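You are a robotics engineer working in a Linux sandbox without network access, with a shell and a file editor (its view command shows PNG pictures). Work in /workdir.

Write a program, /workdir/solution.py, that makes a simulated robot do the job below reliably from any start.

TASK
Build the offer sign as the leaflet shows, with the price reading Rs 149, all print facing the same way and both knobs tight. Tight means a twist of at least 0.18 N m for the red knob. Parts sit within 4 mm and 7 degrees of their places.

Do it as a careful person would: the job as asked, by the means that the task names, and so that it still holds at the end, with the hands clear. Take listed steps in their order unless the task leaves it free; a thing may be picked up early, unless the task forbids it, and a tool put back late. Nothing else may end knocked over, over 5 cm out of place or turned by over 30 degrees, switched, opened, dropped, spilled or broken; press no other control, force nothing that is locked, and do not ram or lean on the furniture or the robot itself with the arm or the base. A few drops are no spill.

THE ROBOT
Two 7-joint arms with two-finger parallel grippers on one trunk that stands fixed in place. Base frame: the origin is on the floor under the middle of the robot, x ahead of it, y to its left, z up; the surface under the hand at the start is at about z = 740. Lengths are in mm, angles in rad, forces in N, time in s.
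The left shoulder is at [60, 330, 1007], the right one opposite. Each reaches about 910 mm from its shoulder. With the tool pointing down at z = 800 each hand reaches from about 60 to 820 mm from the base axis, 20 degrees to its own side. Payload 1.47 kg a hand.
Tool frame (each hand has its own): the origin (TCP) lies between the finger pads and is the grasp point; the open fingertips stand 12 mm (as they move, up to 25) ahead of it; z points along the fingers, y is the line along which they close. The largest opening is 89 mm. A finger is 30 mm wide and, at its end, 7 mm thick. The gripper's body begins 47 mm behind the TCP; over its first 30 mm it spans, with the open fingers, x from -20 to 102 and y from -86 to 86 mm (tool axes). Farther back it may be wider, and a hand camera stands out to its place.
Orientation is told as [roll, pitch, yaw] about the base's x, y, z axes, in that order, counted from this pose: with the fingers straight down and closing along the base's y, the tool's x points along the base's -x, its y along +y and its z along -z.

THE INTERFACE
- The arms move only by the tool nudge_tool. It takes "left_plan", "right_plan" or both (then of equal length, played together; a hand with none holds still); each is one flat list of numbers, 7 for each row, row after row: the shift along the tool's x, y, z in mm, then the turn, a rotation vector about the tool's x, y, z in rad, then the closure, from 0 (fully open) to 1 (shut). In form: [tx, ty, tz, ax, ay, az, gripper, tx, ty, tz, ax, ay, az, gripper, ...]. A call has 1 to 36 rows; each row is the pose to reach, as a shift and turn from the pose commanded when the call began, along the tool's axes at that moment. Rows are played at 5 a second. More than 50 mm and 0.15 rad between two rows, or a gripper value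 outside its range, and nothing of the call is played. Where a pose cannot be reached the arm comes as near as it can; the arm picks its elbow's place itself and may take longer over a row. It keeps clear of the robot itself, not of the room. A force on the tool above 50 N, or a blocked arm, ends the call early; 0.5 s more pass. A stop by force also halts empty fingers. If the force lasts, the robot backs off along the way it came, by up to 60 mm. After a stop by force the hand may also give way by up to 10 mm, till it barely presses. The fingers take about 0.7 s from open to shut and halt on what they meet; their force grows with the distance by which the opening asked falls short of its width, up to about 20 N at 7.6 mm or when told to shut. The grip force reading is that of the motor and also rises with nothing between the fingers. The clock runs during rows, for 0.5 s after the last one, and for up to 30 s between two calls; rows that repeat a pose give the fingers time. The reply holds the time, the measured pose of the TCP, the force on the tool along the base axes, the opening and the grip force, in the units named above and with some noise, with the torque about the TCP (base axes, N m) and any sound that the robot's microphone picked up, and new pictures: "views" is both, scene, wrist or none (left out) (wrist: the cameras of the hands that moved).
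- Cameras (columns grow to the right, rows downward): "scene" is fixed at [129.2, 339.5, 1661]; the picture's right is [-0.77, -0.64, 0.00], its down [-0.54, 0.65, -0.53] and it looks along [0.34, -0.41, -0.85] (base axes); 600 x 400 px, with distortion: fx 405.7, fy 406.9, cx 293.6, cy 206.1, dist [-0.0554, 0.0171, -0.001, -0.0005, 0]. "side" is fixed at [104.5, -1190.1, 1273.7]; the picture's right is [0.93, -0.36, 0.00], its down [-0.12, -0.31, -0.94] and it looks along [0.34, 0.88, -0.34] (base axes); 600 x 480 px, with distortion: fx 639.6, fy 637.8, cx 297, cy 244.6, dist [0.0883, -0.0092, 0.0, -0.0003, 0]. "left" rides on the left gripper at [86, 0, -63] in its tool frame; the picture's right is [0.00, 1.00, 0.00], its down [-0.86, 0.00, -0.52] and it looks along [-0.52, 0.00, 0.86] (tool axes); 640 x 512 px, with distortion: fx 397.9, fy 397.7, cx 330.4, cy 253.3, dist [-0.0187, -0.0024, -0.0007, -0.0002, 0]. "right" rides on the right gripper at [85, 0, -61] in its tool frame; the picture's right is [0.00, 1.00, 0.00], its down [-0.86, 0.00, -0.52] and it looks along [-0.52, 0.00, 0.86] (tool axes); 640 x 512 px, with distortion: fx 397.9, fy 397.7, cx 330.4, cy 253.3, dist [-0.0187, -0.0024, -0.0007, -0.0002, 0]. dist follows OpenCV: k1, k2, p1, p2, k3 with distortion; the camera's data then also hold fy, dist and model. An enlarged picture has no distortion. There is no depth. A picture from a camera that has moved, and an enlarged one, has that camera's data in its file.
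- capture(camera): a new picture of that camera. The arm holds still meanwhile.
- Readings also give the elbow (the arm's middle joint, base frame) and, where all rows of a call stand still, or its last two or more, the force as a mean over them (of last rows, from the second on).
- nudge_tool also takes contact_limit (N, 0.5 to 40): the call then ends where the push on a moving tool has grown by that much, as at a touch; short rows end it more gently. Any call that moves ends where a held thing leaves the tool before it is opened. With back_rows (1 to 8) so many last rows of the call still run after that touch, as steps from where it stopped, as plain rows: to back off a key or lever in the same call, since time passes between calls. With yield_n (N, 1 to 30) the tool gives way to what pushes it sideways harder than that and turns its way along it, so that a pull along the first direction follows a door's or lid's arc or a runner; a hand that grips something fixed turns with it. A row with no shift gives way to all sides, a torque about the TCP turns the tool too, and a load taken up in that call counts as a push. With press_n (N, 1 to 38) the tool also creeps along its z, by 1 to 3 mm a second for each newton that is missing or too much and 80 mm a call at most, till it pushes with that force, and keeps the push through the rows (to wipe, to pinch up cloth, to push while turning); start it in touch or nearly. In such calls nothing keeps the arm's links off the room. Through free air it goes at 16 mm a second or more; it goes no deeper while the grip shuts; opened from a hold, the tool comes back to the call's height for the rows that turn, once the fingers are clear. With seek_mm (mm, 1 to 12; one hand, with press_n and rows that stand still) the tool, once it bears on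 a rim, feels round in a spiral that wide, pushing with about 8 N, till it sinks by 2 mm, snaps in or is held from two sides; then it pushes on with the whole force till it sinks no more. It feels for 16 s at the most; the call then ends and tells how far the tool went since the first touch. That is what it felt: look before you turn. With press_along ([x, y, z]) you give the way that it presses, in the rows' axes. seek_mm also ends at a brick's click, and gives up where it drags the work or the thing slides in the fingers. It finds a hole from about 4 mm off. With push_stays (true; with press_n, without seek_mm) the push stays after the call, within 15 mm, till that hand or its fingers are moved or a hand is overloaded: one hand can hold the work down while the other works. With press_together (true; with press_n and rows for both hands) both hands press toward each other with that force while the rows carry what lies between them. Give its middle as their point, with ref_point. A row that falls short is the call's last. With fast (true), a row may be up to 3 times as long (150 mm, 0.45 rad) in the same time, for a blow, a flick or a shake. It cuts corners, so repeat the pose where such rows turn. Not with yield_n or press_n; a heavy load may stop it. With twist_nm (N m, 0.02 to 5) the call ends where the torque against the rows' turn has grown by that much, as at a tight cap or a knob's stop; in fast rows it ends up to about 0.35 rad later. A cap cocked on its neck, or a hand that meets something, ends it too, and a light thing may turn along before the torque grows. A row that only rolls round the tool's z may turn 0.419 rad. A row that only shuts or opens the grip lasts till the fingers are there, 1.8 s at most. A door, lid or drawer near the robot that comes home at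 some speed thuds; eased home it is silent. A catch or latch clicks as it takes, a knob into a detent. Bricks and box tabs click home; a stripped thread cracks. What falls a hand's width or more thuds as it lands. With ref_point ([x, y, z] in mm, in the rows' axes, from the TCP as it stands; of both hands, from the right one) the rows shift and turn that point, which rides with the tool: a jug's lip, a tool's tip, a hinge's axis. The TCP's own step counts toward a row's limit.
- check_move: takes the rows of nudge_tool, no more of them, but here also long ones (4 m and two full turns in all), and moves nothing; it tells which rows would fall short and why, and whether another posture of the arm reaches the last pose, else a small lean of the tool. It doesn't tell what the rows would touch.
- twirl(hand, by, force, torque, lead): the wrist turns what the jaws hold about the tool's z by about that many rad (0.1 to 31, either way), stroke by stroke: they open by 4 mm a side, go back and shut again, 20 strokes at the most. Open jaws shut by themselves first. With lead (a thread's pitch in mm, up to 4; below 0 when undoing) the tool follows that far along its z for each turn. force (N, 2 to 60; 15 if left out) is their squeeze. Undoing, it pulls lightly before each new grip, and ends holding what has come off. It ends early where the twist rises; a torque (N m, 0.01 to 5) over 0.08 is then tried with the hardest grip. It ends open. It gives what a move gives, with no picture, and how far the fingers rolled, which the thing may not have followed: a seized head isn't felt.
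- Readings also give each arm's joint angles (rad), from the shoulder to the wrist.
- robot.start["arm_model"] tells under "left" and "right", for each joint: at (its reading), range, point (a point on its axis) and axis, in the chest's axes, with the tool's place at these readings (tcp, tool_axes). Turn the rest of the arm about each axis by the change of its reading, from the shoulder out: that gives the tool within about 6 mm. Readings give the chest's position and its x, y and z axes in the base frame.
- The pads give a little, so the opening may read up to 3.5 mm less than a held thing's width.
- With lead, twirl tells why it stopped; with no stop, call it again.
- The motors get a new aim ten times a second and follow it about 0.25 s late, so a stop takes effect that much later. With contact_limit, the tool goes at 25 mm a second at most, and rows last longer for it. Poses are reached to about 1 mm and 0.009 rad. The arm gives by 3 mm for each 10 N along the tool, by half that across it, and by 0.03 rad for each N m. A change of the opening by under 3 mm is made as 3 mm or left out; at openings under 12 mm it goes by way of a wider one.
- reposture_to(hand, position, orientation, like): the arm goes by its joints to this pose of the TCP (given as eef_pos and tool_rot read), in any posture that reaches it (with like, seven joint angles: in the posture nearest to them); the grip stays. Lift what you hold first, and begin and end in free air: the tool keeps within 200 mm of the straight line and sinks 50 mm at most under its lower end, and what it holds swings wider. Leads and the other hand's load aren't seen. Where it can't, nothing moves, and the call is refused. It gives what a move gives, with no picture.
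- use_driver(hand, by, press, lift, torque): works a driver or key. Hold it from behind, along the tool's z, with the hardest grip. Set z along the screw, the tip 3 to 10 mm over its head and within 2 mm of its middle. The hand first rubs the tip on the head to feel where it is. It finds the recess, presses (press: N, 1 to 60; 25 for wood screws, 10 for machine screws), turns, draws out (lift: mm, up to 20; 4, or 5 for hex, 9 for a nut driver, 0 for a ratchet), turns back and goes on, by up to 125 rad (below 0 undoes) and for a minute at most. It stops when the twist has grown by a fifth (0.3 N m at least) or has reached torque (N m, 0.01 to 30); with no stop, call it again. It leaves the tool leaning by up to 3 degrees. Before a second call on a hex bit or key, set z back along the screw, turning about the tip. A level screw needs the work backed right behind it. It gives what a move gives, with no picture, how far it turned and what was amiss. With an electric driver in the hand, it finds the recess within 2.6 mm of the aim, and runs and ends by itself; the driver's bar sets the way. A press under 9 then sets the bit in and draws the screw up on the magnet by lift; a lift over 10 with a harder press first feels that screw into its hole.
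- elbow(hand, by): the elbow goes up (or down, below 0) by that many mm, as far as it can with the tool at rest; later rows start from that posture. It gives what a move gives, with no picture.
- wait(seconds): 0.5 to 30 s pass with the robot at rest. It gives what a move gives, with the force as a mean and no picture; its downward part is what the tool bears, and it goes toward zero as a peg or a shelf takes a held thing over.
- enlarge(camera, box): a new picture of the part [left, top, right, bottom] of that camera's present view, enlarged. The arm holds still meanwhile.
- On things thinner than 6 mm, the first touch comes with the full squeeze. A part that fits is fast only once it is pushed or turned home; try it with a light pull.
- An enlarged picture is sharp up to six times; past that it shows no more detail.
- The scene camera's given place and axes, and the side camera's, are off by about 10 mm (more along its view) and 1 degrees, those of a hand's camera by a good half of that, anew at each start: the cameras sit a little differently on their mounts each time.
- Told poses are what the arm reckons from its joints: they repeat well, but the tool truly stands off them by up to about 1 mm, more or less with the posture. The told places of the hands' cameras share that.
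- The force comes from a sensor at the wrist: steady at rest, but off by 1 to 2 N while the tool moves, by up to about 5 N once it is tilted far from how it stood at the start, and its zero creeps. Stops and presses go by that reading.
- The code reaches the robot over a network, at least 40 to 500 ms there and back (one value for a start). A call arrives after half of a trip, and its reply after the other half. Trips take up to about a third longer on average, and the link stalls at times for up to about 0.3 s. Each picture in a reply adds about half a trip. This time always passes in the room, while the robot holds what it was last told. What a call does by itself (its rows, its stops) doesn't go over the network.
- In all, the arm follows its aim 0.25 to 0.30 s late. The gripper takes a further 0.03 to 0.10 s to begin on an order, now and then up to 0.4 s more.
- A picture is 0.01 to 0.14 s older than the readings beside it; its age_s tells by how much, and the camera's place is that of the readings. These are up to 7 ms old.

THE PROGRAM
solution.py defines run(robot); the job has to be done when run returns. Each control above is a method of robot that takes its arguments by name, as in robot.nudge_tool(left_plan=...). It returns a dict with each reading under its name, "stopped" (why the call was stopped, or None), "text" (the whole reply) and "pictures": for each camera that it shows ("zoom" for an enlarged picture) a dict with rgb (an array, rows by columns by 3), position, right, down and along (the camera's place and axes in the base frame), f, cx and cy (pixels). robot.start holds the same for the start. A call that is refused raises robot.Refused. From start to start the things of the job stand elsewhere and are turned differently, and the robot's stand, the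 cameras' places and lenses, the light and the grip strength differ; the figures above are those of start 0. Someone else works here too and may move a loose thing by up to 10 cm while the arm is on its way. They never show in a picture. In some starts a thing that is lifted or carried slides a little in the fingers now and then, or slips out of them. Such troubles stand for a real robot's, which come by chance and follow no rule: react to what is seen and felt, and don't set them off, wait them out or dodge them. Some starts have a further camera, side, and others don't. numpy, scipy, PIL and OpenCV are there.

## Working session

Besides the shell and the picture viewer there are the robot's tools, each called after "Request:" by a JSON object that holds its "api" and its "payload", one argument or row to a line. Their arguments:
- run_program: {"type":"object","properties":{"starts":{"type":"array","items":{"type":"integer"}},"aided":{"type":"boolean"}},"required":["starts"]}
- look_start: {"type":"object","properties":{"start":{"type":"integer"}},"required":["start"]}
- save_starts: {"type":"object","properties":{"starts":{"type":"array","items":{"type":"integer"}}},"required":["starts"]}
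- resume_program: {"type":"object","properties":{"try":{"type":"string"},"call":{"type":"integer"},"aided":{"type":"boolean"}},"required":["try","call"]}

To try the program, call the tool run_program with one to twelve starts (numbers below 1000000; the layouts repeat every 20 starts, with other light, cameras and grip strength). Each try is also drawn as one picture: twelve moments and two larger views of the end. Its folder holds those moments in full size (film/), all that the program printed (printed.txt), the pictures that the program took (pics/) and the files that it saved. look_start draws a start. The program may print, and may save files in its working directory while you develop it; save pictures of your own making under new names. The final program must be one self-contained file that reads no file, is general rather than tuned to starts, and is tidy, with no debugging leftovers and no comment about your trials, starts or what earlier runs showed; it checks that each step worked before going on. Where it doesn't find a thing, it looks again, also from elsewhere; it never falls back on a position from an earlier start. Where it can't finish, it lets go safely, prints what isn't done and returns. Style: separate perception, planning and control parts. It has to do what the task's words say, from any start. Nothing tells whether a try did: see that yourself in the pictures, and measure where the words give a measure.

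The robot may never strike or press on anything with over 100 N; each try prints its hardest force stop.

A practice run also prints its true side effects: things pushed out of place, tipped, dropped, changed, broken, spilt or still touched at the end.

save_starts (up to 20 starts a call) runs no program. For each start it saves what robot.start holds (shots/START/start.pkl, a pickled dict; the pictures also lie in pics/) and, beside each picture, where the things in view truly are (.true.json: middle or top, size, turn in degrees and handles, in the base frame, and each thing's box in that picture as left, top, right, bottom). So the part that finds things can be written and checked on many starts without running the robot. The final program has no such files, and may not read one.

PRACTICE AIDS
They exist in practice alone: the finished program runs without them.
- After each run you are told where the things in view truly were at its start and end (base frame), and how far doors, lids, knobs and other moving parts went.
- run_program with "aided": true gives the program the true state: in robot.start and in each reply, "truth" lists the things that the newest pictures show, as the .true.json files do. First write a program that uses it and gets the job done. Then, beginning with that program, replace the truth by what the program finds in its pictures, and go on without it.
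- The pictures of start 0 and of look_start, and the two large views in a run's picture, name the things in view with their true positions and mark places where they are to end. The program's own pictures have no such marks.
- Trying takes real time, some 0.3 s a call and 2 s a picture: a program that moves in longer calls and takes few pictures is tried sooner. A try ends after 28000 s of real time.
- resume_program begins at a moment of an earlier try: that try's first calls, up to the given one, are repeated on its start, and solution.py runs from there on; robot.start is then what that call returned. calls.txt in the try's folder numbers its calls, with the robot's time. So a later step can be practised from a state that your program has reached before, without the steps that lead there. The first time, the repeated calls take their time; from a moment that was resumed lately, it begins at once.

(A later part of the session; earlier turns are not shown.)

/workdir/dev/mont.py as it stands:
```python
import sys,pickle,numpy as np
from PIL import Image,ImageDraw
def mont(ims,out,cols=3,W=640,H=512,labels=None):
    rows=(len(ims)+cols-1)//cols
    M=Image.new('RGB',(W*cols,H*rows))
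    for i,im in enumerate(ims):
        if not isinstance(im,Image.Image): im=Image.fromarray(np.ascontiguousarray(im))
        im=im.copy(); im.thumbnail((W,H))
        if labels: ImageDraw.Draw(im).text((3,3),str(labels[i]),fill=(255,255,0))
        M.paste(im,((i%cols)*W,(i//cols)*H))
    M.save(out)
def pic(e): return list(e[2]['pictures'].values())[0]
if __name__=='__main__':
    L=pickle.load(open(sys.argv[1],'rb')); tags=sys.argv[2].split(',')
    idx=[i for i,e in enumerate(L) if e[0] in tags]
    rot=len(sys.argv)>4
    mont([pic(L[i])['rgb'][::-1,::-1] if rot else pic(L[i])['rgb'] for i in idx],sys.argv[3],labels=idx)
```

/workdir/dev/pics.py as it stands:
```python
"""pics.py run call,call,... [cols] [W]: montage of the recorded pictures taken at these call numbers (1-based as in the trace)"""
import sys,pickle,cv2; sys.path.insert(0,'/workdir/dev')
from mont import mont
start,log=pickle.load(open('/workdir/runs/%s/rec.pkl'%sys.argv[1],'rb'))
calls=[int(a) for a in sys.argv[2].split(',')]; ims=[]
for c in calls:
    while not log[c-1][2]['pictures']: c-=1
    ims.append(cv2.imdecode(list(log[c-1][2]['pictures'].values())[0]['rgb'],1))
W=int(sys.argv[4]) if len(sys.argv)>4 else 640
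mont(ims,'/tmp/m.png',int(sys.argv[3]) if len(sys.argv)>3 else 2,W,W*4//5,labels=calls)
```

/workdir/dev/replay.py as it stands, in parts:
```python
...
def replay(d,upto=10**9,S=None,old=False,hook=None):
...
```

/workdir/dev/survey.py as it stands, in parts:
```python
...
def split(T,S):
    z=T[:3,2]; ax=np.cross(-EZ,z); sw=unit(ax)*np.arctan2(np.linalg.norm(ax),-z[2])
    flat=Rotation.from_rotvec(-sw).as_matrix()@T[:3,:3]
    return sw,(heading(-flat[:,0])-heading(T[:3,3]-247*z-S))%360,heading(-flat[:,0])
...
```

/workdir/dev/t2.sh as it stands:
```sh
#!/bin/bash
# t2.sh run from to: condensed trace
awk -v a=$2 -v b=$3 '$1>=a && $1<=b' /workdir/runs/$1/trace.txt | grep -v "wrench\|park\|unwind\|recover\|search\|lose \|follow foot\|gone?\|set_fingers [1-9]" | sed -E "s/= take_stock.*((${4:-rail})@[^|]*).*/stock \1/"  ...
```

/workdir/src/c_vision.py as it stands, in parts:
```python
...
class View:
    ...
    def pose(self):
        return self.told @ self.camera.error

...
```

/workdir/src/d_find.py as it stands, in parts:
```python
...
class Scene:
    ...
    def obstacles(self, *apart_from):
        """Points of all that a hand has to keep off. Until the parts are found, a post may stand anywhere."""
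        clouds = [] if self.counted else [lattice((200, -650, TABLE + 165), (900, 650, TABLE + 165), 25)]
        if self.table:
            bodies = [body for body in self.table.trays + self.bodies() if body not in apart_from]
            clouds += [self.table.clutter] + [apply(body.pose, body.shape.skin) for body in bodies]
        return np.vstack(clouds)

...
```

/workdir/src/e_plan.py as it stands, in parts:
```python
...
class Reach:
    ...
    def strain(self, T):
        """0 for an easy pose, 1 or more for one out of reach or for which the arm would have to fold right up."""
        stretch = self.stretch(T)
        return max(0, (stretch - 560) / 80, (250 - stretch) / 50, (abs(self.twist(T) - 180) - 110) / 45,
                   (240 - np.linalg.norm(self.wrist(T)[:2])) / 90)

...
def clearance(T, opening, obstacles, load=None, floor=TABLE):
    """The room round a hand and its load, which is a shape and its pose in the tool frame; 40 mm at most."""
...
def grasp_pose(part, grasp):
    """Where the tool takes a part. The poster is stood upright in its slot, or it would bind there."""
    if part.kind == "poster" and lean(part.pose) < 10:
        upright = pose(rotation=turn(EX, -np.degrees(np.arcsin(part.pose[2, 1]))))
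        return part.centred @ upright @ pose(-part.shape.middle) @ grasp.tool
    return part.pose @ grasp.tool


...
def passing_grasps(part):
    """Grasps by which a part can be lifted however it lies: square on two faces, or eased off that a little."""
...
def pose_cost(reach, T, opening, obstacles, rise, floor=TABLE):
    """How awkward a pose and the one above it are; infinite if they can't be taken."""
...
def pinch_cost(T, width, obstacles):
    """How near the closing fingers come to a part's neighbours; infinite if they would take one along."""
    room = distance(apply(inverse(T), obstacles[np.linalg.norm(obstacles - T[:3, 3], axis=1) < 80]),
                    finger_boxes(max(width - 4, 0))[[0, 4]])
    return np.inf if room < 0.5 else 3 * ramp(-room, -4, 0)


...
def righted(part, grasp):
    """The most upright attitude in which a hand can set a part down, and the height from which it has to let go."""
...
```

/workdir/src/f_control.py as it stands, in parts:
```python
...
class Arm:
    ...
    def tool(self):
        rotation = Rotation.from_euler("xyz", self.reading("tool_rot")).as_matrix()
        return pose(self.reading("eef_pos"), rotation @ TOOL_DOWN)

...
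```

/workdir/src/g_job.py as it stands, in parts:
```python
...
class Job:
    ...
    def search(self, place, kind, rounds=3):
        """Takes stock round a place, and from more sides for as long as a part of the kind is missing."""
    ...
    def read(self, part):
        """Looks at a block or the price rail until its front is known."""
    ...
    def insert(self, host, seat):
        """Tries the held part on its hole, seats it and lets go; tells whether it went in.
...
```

```bash
cd /workdir && head -5 runs/063_start287/trace.txt | cut -c1-200; wc -l runs/063_start287/trace.txt; bash dev/t2.sh 063_start287 230 800 "price rail" 170 | grep -v "look_at\|travel" | head -150
```

```text
    0 #0 p0 survey
    1 #1 p0  >> elbow {'hand': 'left', 'by': 150} left hand out of reach, approached as far as the arm can: row 1
    3 #2 p0  >> elbow {'hand': 'right', 'by': 150} right hand out of reach, approached as far as the arm can: row 1
    3 #2 p0  park right
   21 #13 p3  park left
1580 runs/063_start287/trace.txt
 233 #109 p22 = set_fingers 0 -> 12.0 27.4N
 238 #114 p23 follow post s0.94 held n113 d [0.1 0.1 0.1] [0. 0.1 0. ]
 238 #114 p23 insert foot@[538.4, 0.7, 757.0] y-1 l0 [100.0, 0.0, 12.0]
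 242 #117 p24 follow post s0.88 held n115 d [-0.1 0. -0.1] [ 0.2 -0.1 -0. ]
 247 #121 p25 follow post s0.84 held n114 d [-0.1 0. -0.1] [ 0.1 -0. -0. ]
 256 #127 p25 confirm post@[637.8, -2.0, 829.5] y-1 l0
 262 #133 p27 follow post s0.86 c1.00 [0.89 0.9 ] [148 161] d [-0.2 0.2 -0.5] [-0.1 -0.2 -0.6]
 262 #133 p27 install price rail foot [0,0,66.6]
 262 #133 p27 read price rail@[549.6, 414.1, 754.6] y175 l35
 262 #133 p27 = study price rail@[549.6, 414.1, 754.6] y175 l35 [None, '']
 268 #136 p28 = study price rail@[549.6, 414.1, 754.6] y175 l35 [None, '']
 268 #136 p28 = study block@[536.6, -264.8, 780.5] y79 l0 [None, None]
 268 #136 p28 = study 1@[623.3, -205.0, 780.3] y-101 l0 ['1', None]
 268 #136 p28 = study 9@[549.6, -191.7, 780.1] y-100 l0 ['9', None]
 268 #136 p28 = study block@[598.4, -345.9, 780.7] y78 l0 [None, None]
 268 #136 p28 = study block@[524.3, -336.2, 780.3] y80 l1 [None, None]
 268 #136 p28 = study 5@[610.4, -274.5, 781.2] y-101 l0 ['5', None]
 275 #139 p29 = study price rail@[549.6, 414.1, 754.6] y175 l35 [None, '']
 275 #139 p29 = study block@[536.6, -264.8, 780.5] y79 l0 [None, None]
 275 #139 p29 = study block@[598.4, -345.9, 780.7] y79 l0 [None, None]
 275 #139 p29 = study block@[524.3, -336.3, 780.3] y79 l1 [None, None]
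 280 #142 p30 = study price rail@[549.6, 414.1, 754.6] y175 l35 [None, '']
 280 #142 p30 = study block@[536.6, -264.8, 780.5] y79 l0 [None, None]
 280 #142 p30 = study block@[598.4, -345.9, 780.7] y79 l0 [None, None]
 280 #142 p30 = study block@[524.3, -336.0, 780.3] y80 l0 [None, None]
 280 #142 p30 take_anyhow price rail@[549.6, 414.1, 754.6] y175 l35
 280 #142 p30 pick price rail@[549.6, 414.1, 754.6] y175 l35 G([0, 0, 39] a[0.0, 0.0, -1.0] w26)
 287 #145 p31 follow price rail s0.94 c1.00 [0.98 0.92 0.91 0.98] [259 193 159 288] d [-0.4 0. -0.1] [ 0. -0.1 0. ]
 297 #150 p31 = set_fingers 0 -> 0.0 22.9N
 314 #159 p33 stock price rail@[549.9, 412.8, 753.6] y175 l34 s0.93
 322 #162 p33 install price rail foot [0,0,66.6]
 322 #162 p33 read price rail@[549.9, 412.8, 753.6] y175 l34
 330 #164 p33 = study price rail@[549.9, 412.8, 753.6] y175 l34 [None, '']
 338 #168 p34 = study price rail@[549.9, 412.8, 753.6] y175 l34 [None, '']
 338 #168 p34 = study block@[536.6, -264.8, 780.5] y79 l0 [None, None]
 338 #168 p34 = study block@[598.4, -345.9, 780.7] y78 l0 [None, None]
 338 #168 p34 = study block@[524.3, -336.2, 780.3] y79 l1 [None, None]
 342 #171 p35 = study price rail@[549.9, 412.8, 753.6] y175 l34 [None, '']
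 342 #171 p35 = study block@[536.6, -264.8, 780.5] y79 l0 [None, None]
 342 #171 p35 = study block@[598.4, -345.9, 780.7] y78 l0 [None, None]
 342 #171 p35 = study block@[524.3, -336.3, 780.3] y79 l1 [None, None]
 347 #174 p36 = study price rail@[549.9, 412.8, 753.6] y175 l34 [None, '']
 347 #174 p36 = study block@[536.6, -264.8, 780.5] y79 l0 [None, None]
 347 #174 p36 = study block@[598.3, -345.9, 780.7] y78 l0 [None, None]
 347 #174 p36 = study block@[524.3, -336.4, 780.3] y79 l1 [None, None]
 347 #174 p36 take_anyhow price rail@[549.9, 412.8, 753.6] y175 l34
 347 #174 p36 pick price rail@[549.9, 412.8, 753.6] y175 l34 G([-35, 0, 39] a[0.0, 0.0, -1.0] w26)
 354 #177 p37 follow price rail s0.93 c1.00 [0.98 0.93 0.93] [193 197 348] d [-0.3 0.2 0.3] [-0.3 -0.2 0.1]
 364 #182 p37 = set_fingers 0 -> 0.0 17.5N
 381 #191 p39 stock price rail@[552.2, 399.1, 753.9] y175 l30 s0.91
 390 #194 p39 install price rail foot [0,0,66.6]
 390 #194 p39 read price rail@[552.2, 399.1, 753.9] y175 l30
 401 #197 p39 = study price rail@[552.2, 399.1, 753.9] y175 l30 [None, '']
 409 #201 p40 = study price rail@[552.2, 399.1, 753.9] y175 l30 [None, '']
 409 #201 p40 = study block@[536.6, -264.8, 780.5] y79 l0 [None, None]
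 409 #201 p40 = study block@[598.4, -345.9, 780.7] y78 l0 [None, None]
 409 #201 p40 = study block@[524.3, -336.1, 780.3] y80 l0 [None, None]
 413 #204 p41 = study price rail@[552.2, 399.1, 753.9] y175 l30 [None, '']
 413 #204 p41 = study block@[536.6, -264.8, 780.5] y79 l0 [None, None]
 413 #204 p41 = study block@[598.4, -345.9, 780.7] y78 l0 [None, None]
 413 #204 p41 = study block@[524.2, -336.3, 780.3] y79 l1 [None, None]
 418 #207 p42 = study price rail@[552.2, 399.1, 753.9] y175 l30 [None, '']
 418 #207 p42 = study block@[536.6, -264.8, 780.5] y79 l0 [None, None]
 418 #207 p42 = study block@[598.4, -345.9, 780.7] y78 l0 [None, None]
 418 #207 p42 = study block@[524.3, -336.0, 780.3] y80 l0 [None, None]
 418 #207 p42 pick price rail@[552.2, 399.1, 753.9] y175 l30 G([25, 0, 38] a[0.0, 0.0, -1.0] w26)
 424 #210 p43 follow price rail s0.93 c1.00 [0.98 0.89 0.96] [193 197 258] d [-0.3 0.1 -0.1] [-0. -0.1 0. ]
 434 #215 p43 = set_fingers 0 -> 0.0 22.8N
 452 #224 p45 stock price rail@[554.4, 391.1, 747.1] y174 l178 s0.72 
 462 #227 p45 install price rail foot [0,0,66.6]
 462 #227 p45 read price rail@[554.4, 391.1, 747.1] y174 l178
 462 #227 p45 = study price rail@[554.4, 391.1, 747.1] y174 l178 [None, None]
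 471 #231 p46 = study price rail@[554.4, 391.1, 747.1] y174 l178 [None, None]
 471 #231 p46 = study block@[536.6, -264.8, 780.5] y79 l0 [None, None]
 471 #231 p46 = study block@[598.4, -345.9, 780.7] y78 l0 [None, None]
 471 #231 p46 = study block@[524.3, -336.2, 780.3] y80 l1 [None, None]
 481 #235 p47 = study price rail@[554.4, 391.1, 747.1] y174 l178 [None, '']
 481 #235 p47 = study block@[536.6, -264.9, 780.5] y79 l0 [None, None]
 481 #235 p47 = study block@[598.4, -345.9, 780.7] y78 l0 [None, None]
 481 #235 p47 = study block@[524.3, -336.2, 780.3] y79 l1 [None, None]
 491 #239 p48 = study price rail@[554.4, 391.1, 747.1] y174 l178 [None, '']
 491 #239 p48 = study block@[536.6, -264.8, 780.5] y79 l0 [None, None]
 491 #239 p48 = study block@[598.4, -345.9, 780.7] y78 l0 [None, None]
 491 #239 p48 = study block@[524.3, -336.3, 780.3] y79 l1 [None, None]
 491 #239 p48 take_anyhow price rail@[554.4, 391.1, 747.1] y174 l178
 491 #239 p48 pick price rail@[554.4, 391.1, 747.1] y174 l178 G([0, -5, -19] a[-0.0, 0.3, 0.9] w26)
 499 #242 p49 follow price rail s0.69 c1.00 [0.83 0.64 0.67] [168 172 285] d [-0.1 -0. 1.4] [-2.6 -0.2 0.1]
 499 #242 p49 follow price rail s0.47 c1.00 [0.48] [285] d [ 0.1 -1.1 -0.4] [ 0.1 -0.5 -0.4]
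 506 #245 p49 >> nudge_tool {'contact_limit': 6} stopped in row 3 (left hand): the force on the tool changed by as much as was asked; the commanded pose now lies on the r
 506 #245 p49 !! Setback the fingers met something at the price rail
 510 #248 p49 install price rail foot [0,0,66.6]
 510 #248 p49 take_anyhow price rail@[554.5, 391.0, 745.7] y174 l178
 510 #248 p49 slide_out price rail@[554.5, 391.0, 745.7] y174 l178
 526 #256 p51 follow price rail s0.62 c1.00 [0.61 0.66] [223 223] d [ 0.1 0.4 -2.5] [2.4 0. 0.1]
 526 #256 p51 follow price rail s0.68 c1.00 [0.71] [223] d [-0.5 2.1 -0. ] [-0.2 0. -0.1]
 540 #263 p53 stock price rail@[554.6, 389.6, 752.5] y174 l44 s0.66
 540 #263 p53 !! Setback the price rail can't be grasped
 546 #266 p53 install price rail foot [0,0,66.6]
 546 #266 p53 read price rail@[554.6, 389.6, 752.5] y174 l44
 546 #266 p53 = study price rail@[554.6, 389.6, 752.5] y-5 l44 [None, '']
 546 #266 p53 take_anyhow price rail@[554.6, 389.6, 752.5] y-5 l44
 546 #266 p53 pick price rail@[554.6, 389.6, 752.5] y-5 l44 G([0, 8, 31] a[-0.0, -0.3, -0.9] w26)
 554 #270 p54 follow price rail s0.57 c1.00 [0.69 0.64 0.47] [193 198 340] d [-0.2 -0.2 -0.1] [-0.6 0.1 -0.1]
 554 #270 p54 follow price rail s0.46 c1.00 [0.47] [341] d [-0.6 -0.1 -0.2] [-0.2 -0. -0.1]
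 561 #273 p54 >> nudge_tool {'contact_limit': 6} stopped in row 3 (left hand): the force on the tool changed by as much as was asked; the commanded pose now lies on the r
 561 #273 p54 !! Setback the fingers met something at the price rail
 566 #276 p54 install price rail foot [0,0,66.6]
 566 #276 p54 take_anyhow price rail@[554.4, 389.5, 752.3] y-5 l43
 566 #276 p54 pick price rail@[554.4, 389.5, 752.3] y-5 l43 G([-35, 9, 32] a[-0.0, -0.3, -0.9] w26)
 569 #279 p55 follow price rail s0.54 c1.00 [0.7 0.64 0.48 0.47] [193 198 340 285] d [ 0.1 0.1 -0.1] [-0.2 -0. -0.1]
 569 #279 p55 follow price rail s0.46 c1.00 [0.48] [287] d [-0.9 0.7 -0.1] [-0. -0. -0.2]
 576 #282 p55 >> nudge_tool {'contact_limit': 6} stopped in row 2 (left hand): the force on the tool changed by as much as was asked; the commanded pose now lies on the r
 576 #282 p55 !! Setback the fingers met something at the price rail
 580 #285 p55 install price rail foot [0,0,66.6]
 580 #285 p55 take_anyhow price rail@[554.5, 389.7, 752.3] y-5 l43
 580 #285 p55 pick price rail@[554.5, 389.7, 752.3] y-5 l43 G([35, 8, 31] a[-0.0, -0.3, -0.9] w26)
 585 #288 p56 follow price rail s0.38 c1.00 [0.65 0.48 0.47 0.09] [198 340 285 396] d [0.2 0. 0.1] [ 0.2 0.1 -0. ]
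 585 #288 p56 follow price rail s0.49 c1.00 [0.51] [396] d [0.5 7.1 0.2] [ 0.1 -0. -0.3]
 604 #296 p58 stock price rail@[555.9, 397.9, 753.0] y174 l90 s0.85
 604 #296 p58 !! Setback the price rail has moved
 612 #299 p58 install price rail foot [0,0,66.6]
 612 #299 p58 read price rail@[555.9, 397.9, 753.0] y174 l90
 612 #299 p58 = study price rail@[555.9, 397.9, 753.0] y-5 l90 [None, '']
 612 #299 p58 take_anyhow price rail@[555.9, 397.9, 753.0] y-5 l90
 612 #299 p58 pick price rail@[555.9, 397.9, 753.0] y-5 l90 G([0, 32, 8] a[-0.0, -1.0, -0.0] w16)
 618 #302 p59 follow price rail s0.89 c1.00 [0.95 0.77 0.99] [171 193 214] d [-0. 0.2 0.1] [-0.1 -0. -0.1]
 626 #307 p59 = set_fingers 0 -> 16.0 27.7N
 632 #312 p60 follow price rail s1.00 held n223 d [-0. 0.1 -0. ] [-0. 0. 0.]
 632 #312 p60 set_down [538.24, 0.83, 806.6]
 644 #316 p61 follow price rail s0.98 held n220 d [ 0. -0. 0.] [ 0. -0.1 0. ]
 665 #328 p63 follow price rail s0.77 c1.00 [0.77 0.81] [264 259] d [-0.2 1.3 0.6] [-2.1 -0.1 -0.3]
 665 #328 p63 install price rail foot [0,0,66.6]
 665 #328 p63 pick price rail@[753.7, 123.6, 748.6] y99 l2 G([45, 0, 28] a[0.0, 0.0, -1.0] w26)
 677 #333 p64 follow price rail s0.74 c1.00 [0.75 0.81 0.69] [250 259 334] d [ 0.1 -0. 0.4] [-0.2 -0.1 0. ]
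 677 #333 p64 follow price rail s0.76 c1.00 [0.78] [343] d [-0. 1.7 0.4] [-0. 0.1 0. ]
 687 #338 p64 = set_fingers 0 -> 26.5 27.8N
 692 #343 p65 follow price rail s0.72 held n150 d [1. 0.2 0.4] [ 0.1 -0.2 0.1]
 692 #343 p65 insert foot@[538.2, 0.8, 757.0] y-1 l0 [0.0, 0.0, 66.6]
 700 #347 p66 follow price rail s0.69 held n150 d [ 0.5 0.1 -0.2] [ 0.2 0. -0. ]
 705 #351 p67 follow price rail s0.69 held n148 d [ 0.1 0.1 -0.1] [ 0.1 -0. 0. ]
 716 #357 p67 confirm price rail@[539.0, 1.2, 814.6] y-1 l0
 723 #363 p69 follow price rail s0.82 c1.00 [0.82 0.83] [325 356] d [ 0.6 -0.2 1.5] [ 0.8 -0. -0.1]
 723 #363 p69 install Rs price rail [-59.7,0,6]
 723 #363 p69 read block@[524.3, -336.3, 780.3] y79 l1
 727 #364 p69 = study block@[524.3, -336.2, 780.3] y-100 l1 [None, None]
 732 #367 p70 = study 7@[524.4, -335.9, 780.4] y-100 l0 ['7', None]
 732 #367 p70 = study Rs@[536.7, -264.8, 780.5] y-99 l0 ['Rs', None]
 732 #367 p70 = study 4@[598.4, -345.6, 780.7] y-100 l0 ['4', None]
 732 #367 p70 pick Rs@[536.7, -264.8, 780.5] y-99 l0 G([0, 0, 66] a[0.0, 0.0, -1.0] w20)
 744 #371 p71 follow Rs s0.83 c1.00 [0.82 0.75 0.89 0.92] [ 91 68 74 118] d [ 0. -0.1 -0. ] [-0.2 0.5 -0. ]
```

```bash
cd /workdir && ls runs/063_start287 | head; python dev/pics.py 063_start287 145,159,210,224,296,316,328,363 4 420; grep -i "rail" runs/063_start287/*.txt | grep -v trace | head -10 | cut -c1-250
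```

```text
calls.txt
film
film.png
pics
printed.txt
rec.pkl
sol.py
solution.py
trace.txt
runs/063_start287/printed.txt:314s pick !! the fingers didn't close on the price rail
runs/063_start287/printed.txt:381s pick !! the fingers didn't close on the price rail
runs/063_start287/printed.txt:452s pick !! the fingers didn't close on the price rail
runs/063_start287/printed.txt:506s pick !! the fingers met something at the price rail
runs/063_start287/printed.txt:540s take_anyhow !! the price rail can't be grasped
runs/063_start287/printed.txt:561s pick !! the fingers met something at the price rail
runs/063_start287/printed.txt:576s pick !! the fingers met something at the price rail
runs/063_start287/printed.txt:604s pick !! the price rail has moved
runs/063_start287/printed.txt:Stopped, as nothing came of it. Not done: fit the Rs, fit the 1, fit the 4, fit the 9, fit the top rail, fit the knob, tighten the knob, fit the knob, tighten the knob, fit the poster, check the sign.
```

View /tmp/m.png

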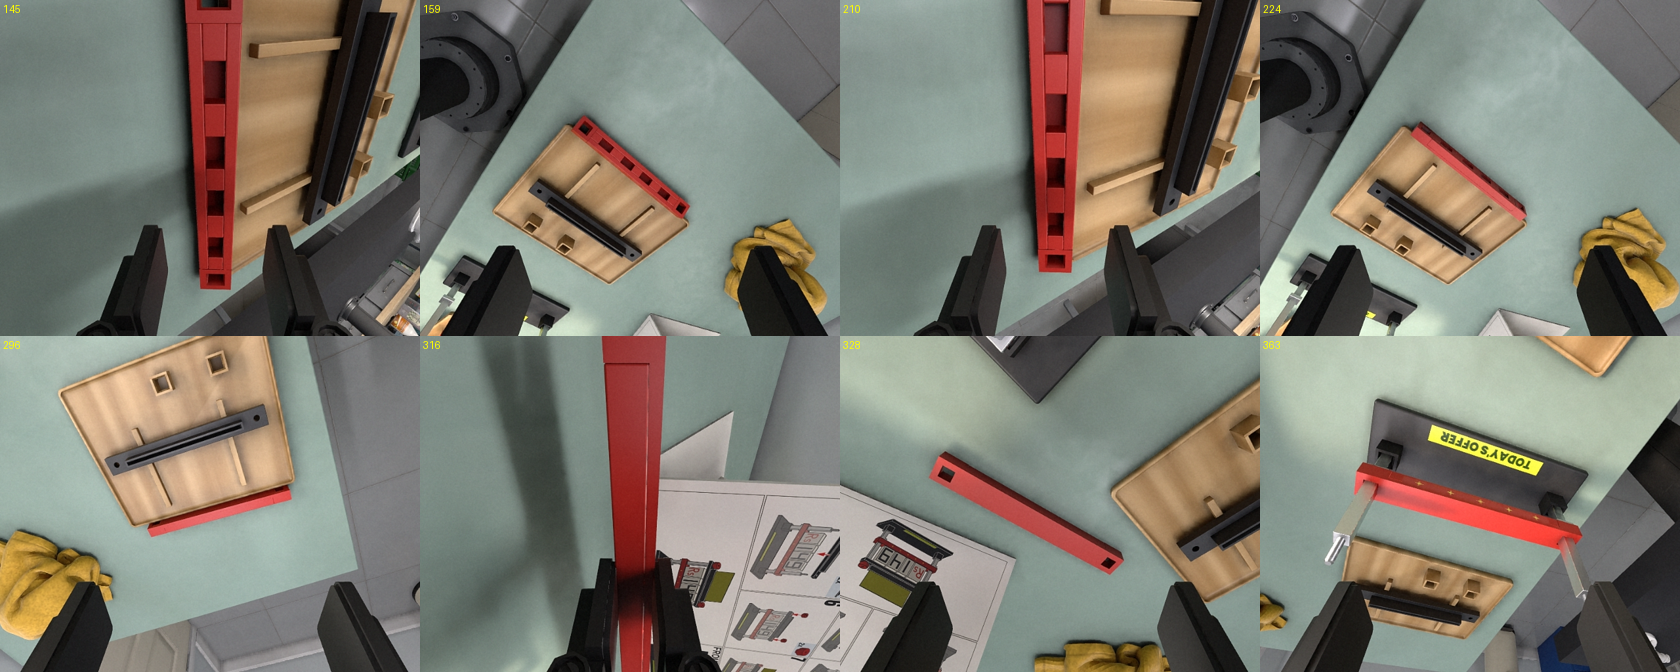

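```bash
cd /workdir && for d in $(ls -d runs/0[4-6]*_start* | awk -F'start' '{ if ($2%20==7) print $0}'); do [ -f $d/trace.txt ] && echo == $d && grep -E "pick price|set_fingers 0|set_down|!!" $d/trace.txt | grep -A2 "pick price" | grep -v "^--" | head -8 | sed -E 's/ +/ /g' | cut -c1-130; done; sed -n 1,175p src/b_parts.py | grep -n -A14 "def price_rail\|def fingertip\|def finger_boxes" | head -70
```

```text
== runs/041_start107
 262 #133 p28 pick price rail@[550.8, 414.8, 754.1] y175 l35 G([0, 7, 28] a[0.0, -0.3, -0.9] w26)
 275 #140 p29 = set_fingers 0 -> 29.3 27.6N
 280 #145 p30 set_down [535.52, -10.11, 806.6]
 308 #160 p33 pick price rail@[654.6, 547.9, 748.2] y-164 l0 G([25, 0, 28] a[0.0, 0.0, -1.0] w26)
 320 #167 p34 = set_fingers 0 -> 26.0 27.8N
 386 #204 p41 = set_fingers 0 -> 20.0 27.7N
== runs/043_start147
 236 #133 p27 pick price rail@[549.1, 414.9, 754.1] y176 l38 G([0, 8, 29] a[0.0, -0.3, -0.9] w26)
 248 #140 p28 = set_fingers 0 -> 28.9 28.1N
 253 #145 p29 set_down [542.58, -6.62, 806.6]
 278 #160 p32 pick price rail@[654.0, 508.4, 748.3] y176 l0 G([25, 0, 28] a[0.0, 0.0, -1.0] w26)
 291 #168 p33 = set_fingers 0 -> 26.1 28.2N
 355 #205 p40 = set_fingers 0 -> 19.9 27.6N
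== runs/049_start207
 552 #233 p45 pick price rail@[549.0, 413.7, 754.2] y176 l35 G([0, 7, 29] a[0.0, -0.3, -0.9] w26)
 571 #240 p46 = set_fingers 0 -> 29.2 27.6N
 617 #259 p50 pick price rail@[604.5, 152.5, 747.8] y174 l0 G([0, 9, 37] a[-0.0, -0.3, -0.9] w26)
 636 #266 p51 = set_fingers 0 -> 0.0 22.7N
 657 #276 p53 !! Setback the fingers didn't close on the price rail
 675 #283 p54 pick price rail@[606.2, 158.2, 747.5] y174 l0 G([0, 7, 37] a[0.0, -0.3, -0.9] w26)
 694 #290 p55 = set_fingers 0 -> 0.0 23.1N
 716 #300 p57 !! Setback the fingers didn't close on the price rail
== runs/050_start227
== runs/055_start247
 270 #151 p32 pick price rail@[549.5, 414.0, 754.4] y175 l36 G([0, 8, 29] a[0.0, -0.3, -0.9] w26)
 284 #158 p33 = set_fingers 0 -> 28.8 27.7N
 289 #163 p34 set_down [540.27, -1.13, 806.6]
 320 #179 p37 pick price rail@[514.2, 126.5, 748.5] y176 l0 G([-25, 0, 28] a[0.0, 0.0, -1.0] w26)
 348 #192 p39 = set_fingers 0 -> 25.9 27.9N
 412 #230 p46 = set_fingers 0 -> 20.0 28.0N
== runs/056_start267
 301 #145 p30 pick price rail@[549.0, 416.7, 756.8] y176 l36 G([0, 8, 29] a[-0.0, -0.3, -0.9] w26)
 319 #153 p31 = set_fingers 0 -> 28.3 27.3N
 325 #158 p32 set_down [536.58, -9.35, 806.6]
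 354 #173 p35 pick price rail@[513.9, 509.5, 749.0] y176 l0 G([25, 0, 28] a[0.0, 0.0, -1.0] w26)
 373 #182 p36 = set_fingers 0 -> 25.9 27.5N
 467 #231 p46 = set_fingers 0 -> 19.9 28.3N
== runs/063_start287
 280 #142 p30 pick price rail@[549.6, 414.1, 754.6] y175 l35 G([0, 0, 39] a[0.0, 0.0, -1.0] w26)
 297 #150 p31 = set_fingers 0 -> 0.0 22.9N
 314 #159 p33 !! Setback the fingers didn't close on the price rail
 347 #174 p36 pick price rail@[549.9, 412.8, 753.6] y175 l34 G([-35, 0, 39] a[0.0, 0.0, -1.0] w26)
 364 #182 p37 = set_fingers 0 -> 0.0 17.5N
 381 #191 p39 !! Setback the fingers didn't close on the price rail
 418 #207 p42 pick price rail@[552.2, 399.1, 753.9] y175 l30 G([25, 0, 38] a[0.0, 0.0, -1.0] w26)
 434 #215 p43 = set_fingers 0 -> 0.0 22.8N
== runs/063_start307
 273 #134 p27 pick price rail@[549.2, 414.2, 754.3] y175 l37 G([0, 8, 29] a[-0.0, -0.3, -0.9] w26)
 289 #142 p28 = set_fingers 0 -> 28.8 20.5N
 295 #147 p29 set_down [544.63, -2.31, 806.6]
 324 #162 p32 pick price rail@[654.8, 508.6, 748.1] y176 l0 G([25, 0, 28] a[0.0, 0.0, -1.0] w26)
 342 #171 p33 = set_fingers 0 -> 26.0 20.9N
 418 #210 p40 = set_fingers 0 -> 20.1 20.8N
50:def price_rail_shape():
51-    shape = Shape("red")
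52-    shape.block(226, 25.9, 0, 16, radius=0.5)
53-    for x in (-SPAN, SPAN):
54-        shape.rectangle(x, 0, 16, 15, 15)
55-        shape.rectangle(x, 0, 0, 15, 15, up=-1)
56-    for x in POCKETS.values():
57-        shape.rectangle(x, 0, 16, 21.5, 11.5)
58-    return shape
59-
60-
61-def top_rail_shape():
62-    shape = Shape("black", symmetry=2)
63-    shape.block(226, 26, 0, 9.8, radius=0.5)
64-    shape.block(161, 10, 9.8, 26, radius=0.3)
--
155:def fingertip(opening):
156-    """How far the fingertips stand ahead of the TCP."""
157-    return np.sqrt(55 ** 2 - (opening / 2 - 9) ** 2) - 29.7
158-
159-
160:def finger_boxes(opening):
161-    """Both fingers with their links and the palm, in the tool frame."""
162-    half, tip = opening / 2, fingertip(opening)
163-    finger = np.array([[(-16, half, tip - 42), (16, half + 7, tip)],
164-                       [(-9, half + 7, tip - 42), (9, half + 14, tip - 6)],
165-                       [(-14, half + 1, tip - 62), (14, half + 22, tip - 42)],
166-                       [(-14, 0.6 * half, tip - 95), (14, 0.74 * half + 53.5, tip - 52)]])
167-    mirrored = np.sort(finger * (1, -1, 1), axis=1)
168-    return np.concatenate([finger, mirrored, [[(-22, -54, -80), (22, 54, -47)]]])
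169-
170-
171-def hand_boxes(opening):
172-    """The whole hand with its wrist and camera, in the tool frame."""
173-    rest = [[(-38, -54, -150), (38, 54, -80)], [(-45, -45, -290), (45, 45, -150)],
174-            [(70, -15, -94), (108, 15, -56)], [(30, -7, -130), (80, 7, -80)], [(-60, -20, -116), (-30, 20, -74)]]
```

```bash
cd /workdir && cat > /tmp/g.py <<'E'
import glob,re,collections
st=collections.defaultdict(lambda:[0,0,set()])
for f in sorted(glob.glob('runs/0[4-6]*_start*/trace.txt')):
    if int(f[5:8])<45: continue
    L=open(f).read().split('\n')
    for i,l in enumerate(L):
        m=re.search(r'pick (.*?)@.* l(\d+) G\(\[(.*?)\] a\[(.*?)\] w(\d+)',l)
        if not m: continue
        kind=m[1]; kind='block' if kind in('Rs','1','4','9','5','7') else kind
        g=[int(x) for x in m[3].split(',')]; a=[round(abs(float(x)),1) for x in m[4].split(',')]
        res=None
        for l2 in L[i+1:i+40]:
            if '!!' in l2: res='moved' if 'moved' in l2 else 'fail'; break
            if ' held ' in l2 or 'insert' in l2 or 'set_down' in l2: res='ok'; break
        if res in(None,'moved'): continue
        key=(kind,int(m[2])//15*15,abs(g[1])//3*3,g[2]//3*3,tuple(a),int(m[5]))
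        st[key][res=='fail']+=1
        if res=='fail': st[key][2].add(f[5:8]+'/'+f.split('start')[1].split('/')[0])
for k in sorted(st):
    if 'rail' in k[0] or st[k][1]: print(k,st[k][0],st[k][1],' '.join(sorted(st[k][2])[:4]))
E
python /tmp/g.py | cut -c1-130
```

```text
('block', 45, 9, 39, (0.0, 0.9, 0.5), 38) 4 1 051/235
('block', 75, 12, 39, (0.3, 0.8, 0.5), 30) 0 1 051/241
('block', 75, 21, 54, (0.0, 0.7, 0.7), 38) 8 3 056/256 060/277 060/285
('knob', 0, 0, 30, (0.0, 0.0, 1.0), 26) 108 8 051/237 055/247 060/274 060/279
('knob', 0, 0, 30, (0.0, 0.0, 1.0), 27) 0 2 055/247
('knob', 0, 3, 33, (0.1, 0.4, 0.9), 27) 0 1 055/247
('knob', 0, 3, 33, (0.3, 0.2, 0.9), 26) 3 1 055/247
('poster', 0, 0, 72, (0.0, 0.0, 1.0), 1) 51 1 055/247
('poster', 0, 0, 72, (0.3, 0.0, 1.0), 1) 1 1 056/261
('price rail', 0, 0, 27, (0.0, 0.0, 1.0), 26) 88 6 049/207 051/242
('price rail', 0, 0, 30, (0.0, 0.0, 1.0), 26) 9 0 
('price rail', 0, 0, 30, (0.3, 0.0, 1.0), 26) 7 1 049/207
('price rail', 0, 0, 33, (0.0, 0.0, 1.0), 26) 3 0 
('price rail', 0, 0, 36, (0.0, 0.0, 1.0), 26) 1 0 
('price rail', 0, 6, 27, (0.0, 0.3, 0.9), 26) 1 0 
('price rail', 0, 6, 30, (0.0, 0.3, 0.9), 26) 0 1 049/208
('price rail', 0, 6, 33, (0.0, 0.3, 0.9), 26) 0 1 049/208
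('price rail', 0, 6, 36, (0.0, 0.3, 0.9), 26) 0 2 049/207
('price rail', 0, 9, 36, (0.0, 0.3, 0.9), 26) 0 1 049/207
('price rail', 0, 9, 36, (0.4, 0.3, 0.9), 26) 0 1 049/208
('price rail', 15, 0, 33, (0.0, 0.0, 1.0), 26) 1 0 
('price rail', 30, 0, 36, (0.0, 0.0, 1.0), 26) 0 1 063/287
('price rail', 30, 0, 39, (0.0, 0.0, 1.0), 26) 0 2 063/287
('price rail', 30, 6, 27, (0.0, 0.3, 0.9), 26) 4 0 
('price rail', 30, 6, 30, (0.0, 0.3, 0.9), 26) 0 1 063/287
('price rail', 30, 9, 30, (0.0, 0.3, 0.9), 26) 0 1 063/287
('price rail', 75, 27, 3, (0.0, 0.9, 0.3), 16) 1 0 
('price rail', 75, 27, 6, (0.0, 1.0, 0.0), 16) 2 1 049/207
('price rail', 75, 27, 12, (0.0, 0.9, 0.3), 16) 1 0 
('price rail', 75, 30, 6, (0.0, 1.0, 0.0), 16) 1 0 
('price rail', 90, 24, 15, (0.4, 0.9, 0.3), 16) 1 0 
('price rail', 90, 27, 3, (0.0, 0.9, 0.3), 16) 2 0 
('price rail', 90, 27, 6, (0.0, 1.0, 0.0), 16) 1 0 
('price rail', 90, 27, 6, (0.1, 1.0, 0.0), 16) 1 0 
('price rail', 90, 27, 12, (0.0, 0.9, 0.3), 16) 1 0 
('price rail', 90, 30, 6, (0.0, 1.0, 0.0), 16) 1 0 
('price rail', 120, 6, -18, (0.0, 0.3, 0.9), 26) 0 1 049/202
('price rail', 120, 27, 3, (0.0, 0.9, 0.3), 16) 0 4 049/202
('price rail', 165, 0, -15, (0.0, 0.0, 1.0), 26) 5 0 
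('price rail', 165, 3, -21, (0.0, 0.3, 0.9), 26) 0 1 063/287
('top rail', 0, 0, 36, (0.0, 0.0, 1.0), 10) 90 1 049/201
('top rail', 0, 0, 42, (0.0, 0.0, 1.0), 10) 6 0 
('top rail', 0, 0, 42, (0.5, 0.0, 0.9), 10) 1 0 
('top rail', 0, 3, 39, (0.0, 0.3, 0.9), 10) 2 0 
('top rail', 30, 0, 36, (0.0, 0.0, 1.0), 10) 3 0 
('top rail', 30, 0, 42, (0.0, 0.0, 1.0), 10) 1 0 
('top rail', 60, 36, 3, (0.1, 1.0, 0.0), 10) 1 0 
('top rail', 75, 21, 12, (0.0, 1.0, 0.0), 26) 1 0 
('top rail', 75, 30, 3, (0.0, 1.0, 0.0), 10) 1 0 
('top rail', 90, 21, 12, (0.0, 1.0, 0.0), 26) 1 0 
('top rail', 105, 21, 3, (0.4, 0.9, 0.3), 26) 1 0 
('top rail', 105, 27, 0, (0.0, 0.9, 0.3), 10) 1 0 
('top rail', 105, 27, 9, (0.0, 0.9, 0.3), 26) 0 1 049/200
('top rail', 105, 30, 3, (0.0, 1.0, 0.0), 10) 9 0 
('top rail', 105, 33, 3, (0.4, 0.9, 0.0), 10) 1 1 049/207
('top rail', 120, 9, -15, (0.1, 0.3, 0.9), 26) 0 1 053/242
('top rail', 165, 0, -15, (0.0, 0.0, 1.0), 26) 1 0 
```

```bash
cd /workdir && cat dev/replay.py | head -60; cat > /tmp/a.py <<'E'
import sys; sys.path.insert(0,'/workdir/dev')
from replay import replay
import numpy as np
S=replay('063_start287',142)
job=S.job; sc=job.scene
part=[p for p in sc.loose if p.kind=='price rail'][0]
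obst=sc.obstacles(part)
print(part.pose.round(2), part.bottom)
for arm in [job.arms['left']]:
    for g in S.passing_grasps(part):
        if not g: continue
        T=S.grasp_pose(part,g)
        rot,drop=S.righted(part,g)
        print(g.held[:3,3].round(), g.tool[:3,2].round(2), round(g.cost,1), 'pose',round(S.pose_cost(arm.reach,T,g.opening,obst,55),1), 'clear',round(S.clearance(T,g.opening,obst),1),'pinch',round(S.pinch_cost(T,g.width,obst),1), round(rot[2,2],2), round(drop,1), round(arm.reach.strain(T),2))
E
OMP_NUM_THREADS=1 python /tmp/a.py 2>&1 | tail -60 | cut -c1-140
```

```text
"""replay(run, upto, old): runs the current src (or the run's own sol.py) against recorded replies; returns the module."""
import os,sys,pickle,glob,re,cv2,numpy as np
os.environ['REPLAY']='1'
class End(BaseException): pass
def load_ns(text=None):
    text=text or '\n\n'.join(re.sub(r'^from [a-z]_\w+ import \*\n+','',open(f).read()) for f in sorted(glob.glob('/workdir/src/[a-z]_*.py')))+'\n\nexec(open("/workdir/dev/trace.py").read())\n'
    name='sol_%d'%os.getpid(); open('/tmp/%s.py'%name,'w').write(text); sys.dont_write_bytecode=True
    sys.path.insert(0,'/tmp'); sys.modules.pop(name,None); import importlib; importlib.invalidate_caches(); S=__import__(name); os.remove('/tmp/%s.py'%name); return S
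def replay(d,upto=10**9,S=None,old=False,hook=None):
    if not os.path.isdir(d): d=sorted(glob.glob('/workdir/runs/*'+d))[-1]
    start,log=pickle.load(open(d+'/rec.pkl','rb')); S=S or load_ns(old and open(d+'/sol.py').read())
    if hook: hook(S)
    class R:
        class Refused(Exception): pass
        i=0
        def __getattr__(s,n):
            def c(**k):
                if s.i>=min(upto,len(log)): raise End
                m,k0,q=log[s.i]
                if n=='reposture_to' and (m!=n or np.abs(np.subtract(k0['like'],k['like'])).max()>0.05): raise s.Refused('as recorded')
                s.i+=1
                if m!=n: print('diverged at',s.i,m,n); raise End
                return {**q,'pictures':{a:{**p,'rgb':cv2.imdecode(p['rgb'],1)} for a,p in q['pictures'].items()}}
            return c
    r=R(); r.start=start; S.job=S.Job(S._Rec(r))
    try: S.job.build()
    except End: pass
    except S.Unfinished as e: print('unfinished',e)
    return S
def load_snap(clock,S=None):
    S=S or load_ns(); u=S._Unp(open('/workdir/dev/snaps/%s.pkl'%clock,'rb')); u.robot=None
    where,state=u.load(); job=S.Job.__new__(S.Job); job.__dict__.update(state); return S,job
[-45.  -0.  33.] [ 0.38 -0.32 -0.87] 7.0 pose 2.2 clear 4.2 pinch inf 1.0 0.5 0.24
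[-0. -0. 29.] [ 0.   -0.34 -0.94] 2.2 pose inf clear 4.4 pinch inf 1.0 0.5 1.08
[35.  0. 29.] [ 0.   -0.34 -0.94] 3.4 pose inf clear 4.4 pinch inf 1.0 0.5 1.04
[-35.  -0.  29.] [ 0.   -0.34 -0.94] 3.4 pose inf clear 4.5 pinch inf 1.0 0.5 1.11
[-0. -0. 31.] [ 0.   -0.34 -0.94] 3.0 pose inf clear 4.6 pinch inf 1.0 0.5 1.07
[35.  0. 31.] [ 0.   -0.34 -0.94] 4.1 pose inf clear 4.5 pinch inf 1.0 0.5 1.04
[-35.  -0.  31.] [ 0.   -0.34 -0.94] 4.1 pose inf clear 4.6 pinch inf 1.0 0.5 1.1
[-0. -0. 39.] [ 0.  0. -1.] 3.3 pose 4.1 clear 4.0 pinch 0.0 1.0 0.5 0.89
[-0. -0. 34.] [ 0.   -0.34 -0.94] 5.8 pose inf clear 6.1 pinch 0.4 1.0 0.5 1.06
[35.  0. 34.] [ 0.   -0.34 -0.94] 7.0 pose inf clear 6.0 pinch 0.4 1.0 0.5 1.03
[-35.  -0.  39.] [ 0.  0. -1.] 4.5 pose 4.4 clear 4.1 pinch 0.0 1.0 0.5 0.92
[-35.  -0.  34.] [ 0.   -0.34 -0.94] 7.0 pose inf clear 6.1 pinch 0.3 1.0 0.5 1.09
[-10.  -0.  33.] [ 0.38 -0.32 -0.87] 5.8 pose inf clear 4.2 pinch inf 1.0 0.5 1.1
[25.  0. 33.] [ 0.38 -0.32 -0.87] 7.0 pose inf clear 4.1 pinch inf 1.0 0.5 1.07
[-45.  -0.  33.] [ 0.38 -0.32 -0.87] 7.0 pose inf clear 4.2 pinch inf 1.0 0.5 1.12
[10. -0. 33.] [-0.37 -0.32 -0.87] 5.8 pose inf clear 4.2 pinch 2.1 1.0 0.5 1.04
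[45.  0. 33.] [-0.37 -0.32 -0.87] 7.0 pose 5.1 clear 4.1 pinch 2.0 1.0 0.5 0.99
[-25.  -0.  33.] [-0.37 -0.32 -0.87] 7.0 pose inf clear 4.2 pinch 2.1 1.0 0.5 1.08
[-0. 28.  8.] [ 0.   -0.94 -0.34] 2.5 pose inf clear 1.9 pinch inf 0.81 7.1 1.45
[35. 28.  8.] [ 0.   -0.94 -0.34] 3.7 pose inf clear 1.9 pinch inf 0.81 7.2 1.45
[-35.  28.   8.] [ 0.   -0.94 -0.34] 3.7 pose inf clear 1.8 pinch inf 0.81 7.1 1.46
[-0. 32.  8.] [ 0.   -0.94 -0.34] 3.8 pose inf clear 3.5 pinch inf 0.81 5.0 1.44
[35. 32.  8.] [ 0.   -0.94 -0.34] 5.0 pose inf clear 3.4 pinch inf 0.81 5.0 1.43
[-35.  32.   8.] [ 0.   -0.94 -0.34] 5.0 pose inf clear 3.5 pinch inf 0.81 4.9 1.45
[-0. 34.  8.] [ 0.   -0.94 -0.34] 3.8 pose inf clear 3.9 pinch 2.6 0.81 4.1 1.43
[35. 34.  8.] [ 0.   -0.94 -0.34] 5.0 pose inf clear 3.8 pinch 2.6 0.81 4.1 1.43
[-35.  34.   8.] [ 0.   -0.94 -0.34] 5.0 pose inf clear 3.9 pinch inf 0.81 4.0 1.44
[-13.  32.   8.] [ 0.38 -0.87 -0.32] 6.3 pose inf clear 1.9 pinch inf 0.81 9.3 1.34
[22. 32.  8.] [ 0.38 -0.87 -0.32] 7.5 pose inf clear 1.9 pinch inf 0.81 9.3 1.33
[-48.  32.   8.] [ 0.38 -0.87 -0.32] 7.5 pose inf clear 1.8 pinch inf 0.81 9.2 1.34
[13. 32.  8.] [-0.37 -0.87 -0.32] 6.3 pose inf clear 2.0 pinch inf 0.81 9.3 1.5
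[48. 32.  8.] [-0.37 -0.87 -0.32] 7.5 pose inf clear 2.0 pinch inf 0.81 9.3 1.51
[-22.  32.   8.] [-0.37 -0.87 -0.32] 7.5 pose inf clear 1.9 pinch inf 0.81 9.2 1.5
[-31.  31.   8.] [ 0.71 -0.66 -0.24] 8.1 pose inf clear 1.9 pinch inf 0.81 16.1 1.23
[ 4. 31.  8.] [ 0.71 -0.66 -0.24] 9.2 pose inf clear 1.9 pinch inf 0.81 16.1 1.23
[-66.  31.   8.] [ 0.71 -0.66 -0.24] 9.2 pose inf clear 1.8 pinch inf 0.81 16.0 1.38
[31. 31.  8.] [-0.71 -0.67 -0.24] 8.1 pose inf clear 1.1 pinch inf 0.81 16.1 1.22
[66. 31.  8.] [-0.71 -0.67 -0.24] 9.2 pose inf clear 1.0 pinch inf 0.81 16.1 1.22
[-4. 31.  8.] [-0.71 -0.67 -0.24] 9.2 pose inf clear -6.3 pinch inf 0.81 16.0 1.23
[-0. 28.  8.] [ 0.   -0.94 -0.34] 2.5 pose 3.5 clear 1.9 pinch inf 0.81 7.1 0
[35. 28.  8.] [ 0.   -0.94 -0.34] 3.7 pose 3.5 clear 1.9 pinch inf 0.81 7.2 0
[-35.  28.   8.] [ 0.   -0.94 -0.34] 3.7 pose 3.5 clear 1.8 pinch inf 0.81 7.1 0
[-0. 32.  8.] [ 0.   -0.94 -0.34] 3.8 pose 2.6 clear 3.5 pinch inf 0.81 5.0 0
[35. 32.  8.] [ 0.   -0.94 -0.34] 5.0 pose 2.6 clear 3.4 pinch inf 0.81 5.0 0
[-35.  32.   8.] [ 0.   -0.94 -0.34] 5.0 pose 2.6 clear 3.5 pinch inf 0.81 4.9 0
[-0. 34.  8.] [ 0.   -0.94 -0.34] 3.8 pose 2.4 clear 3.9 pinch 2.6 0.81 4.1 0
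[35. 34.  8.] [ 0.   -0.94 -0.34] 5.0 pose 2.4 clear 3.8 pinch 2.6 0.81 4.1 0
[-35.  34.   8.] [ 0.   -0.94 -0.34] 5.0 pose 2.3 clear 3.9 pinch inf 0.81 4.0 0
[13. 32.  8.] [-0.37 -0.87 -0.32] 6.3 pose 3.4 clear 2.0 pinch inf 0.81 9.3 0
[48. 32.  8.] [-0.37 -0.87 -0.32] 7.5 pose 3.4 clear 2.0 pinch inf 0.81 9.3 0
[-22.  32.   8.] [-0.37 -0.87 -0.32] 7.5 pose 3.5 clear 1.9 pinch inf 0.81 9.2 0
[-13.  32.   8.] [ 0.38 -0.87 -0.32] 6.3 pose 3.5 clear 1.9 pinch inf 0.81 9.3 0
[22. 32.  8.] [ 0.38 -0.87 -0.32] 7.5 pose 3.5 clear 1.9 pinch inf 0.81 9.3 0
[-48.  32.   8.] [ 0.38 -0.87 -0.32] 7.5 pose 3.5 clear 1.8 pinch inf 0.81 9.2 0
[31. 31.  8.] [-0.71 -0.67 -0.24] 8.1 pose 3.4 clear 2.0 pinch inf 0.81 16.1 0
[66. 31.  8.] [-0.71 -0.67 -0.24] 9.2 pose 5.6 clear 2.1 pinch inf 0.81 16.1 0.45
[-4. 31.  8.] [-0.71 -0.67 -0.24] 9.2 pose 3.5 clear 1.9 pinch inf 0.81 16.0 0
[-31.  31.   8.] [ 0.71 -0.66 -0.24] 8.1 pose inf clear -6.2 pinch inf 0.81 16.1 0.95
[ 4. 31.  8.] [ 0.71 -0.66 -0.24] 9.2 pose inf clear -6.3 pinch inf 0.81 16.1 0.51
[-66.  31.   8.] [ 0.71 -0.66 -0.24] 9.2 pose inf clear 1.1 pinch inf 0.81 16.0 1.38
```

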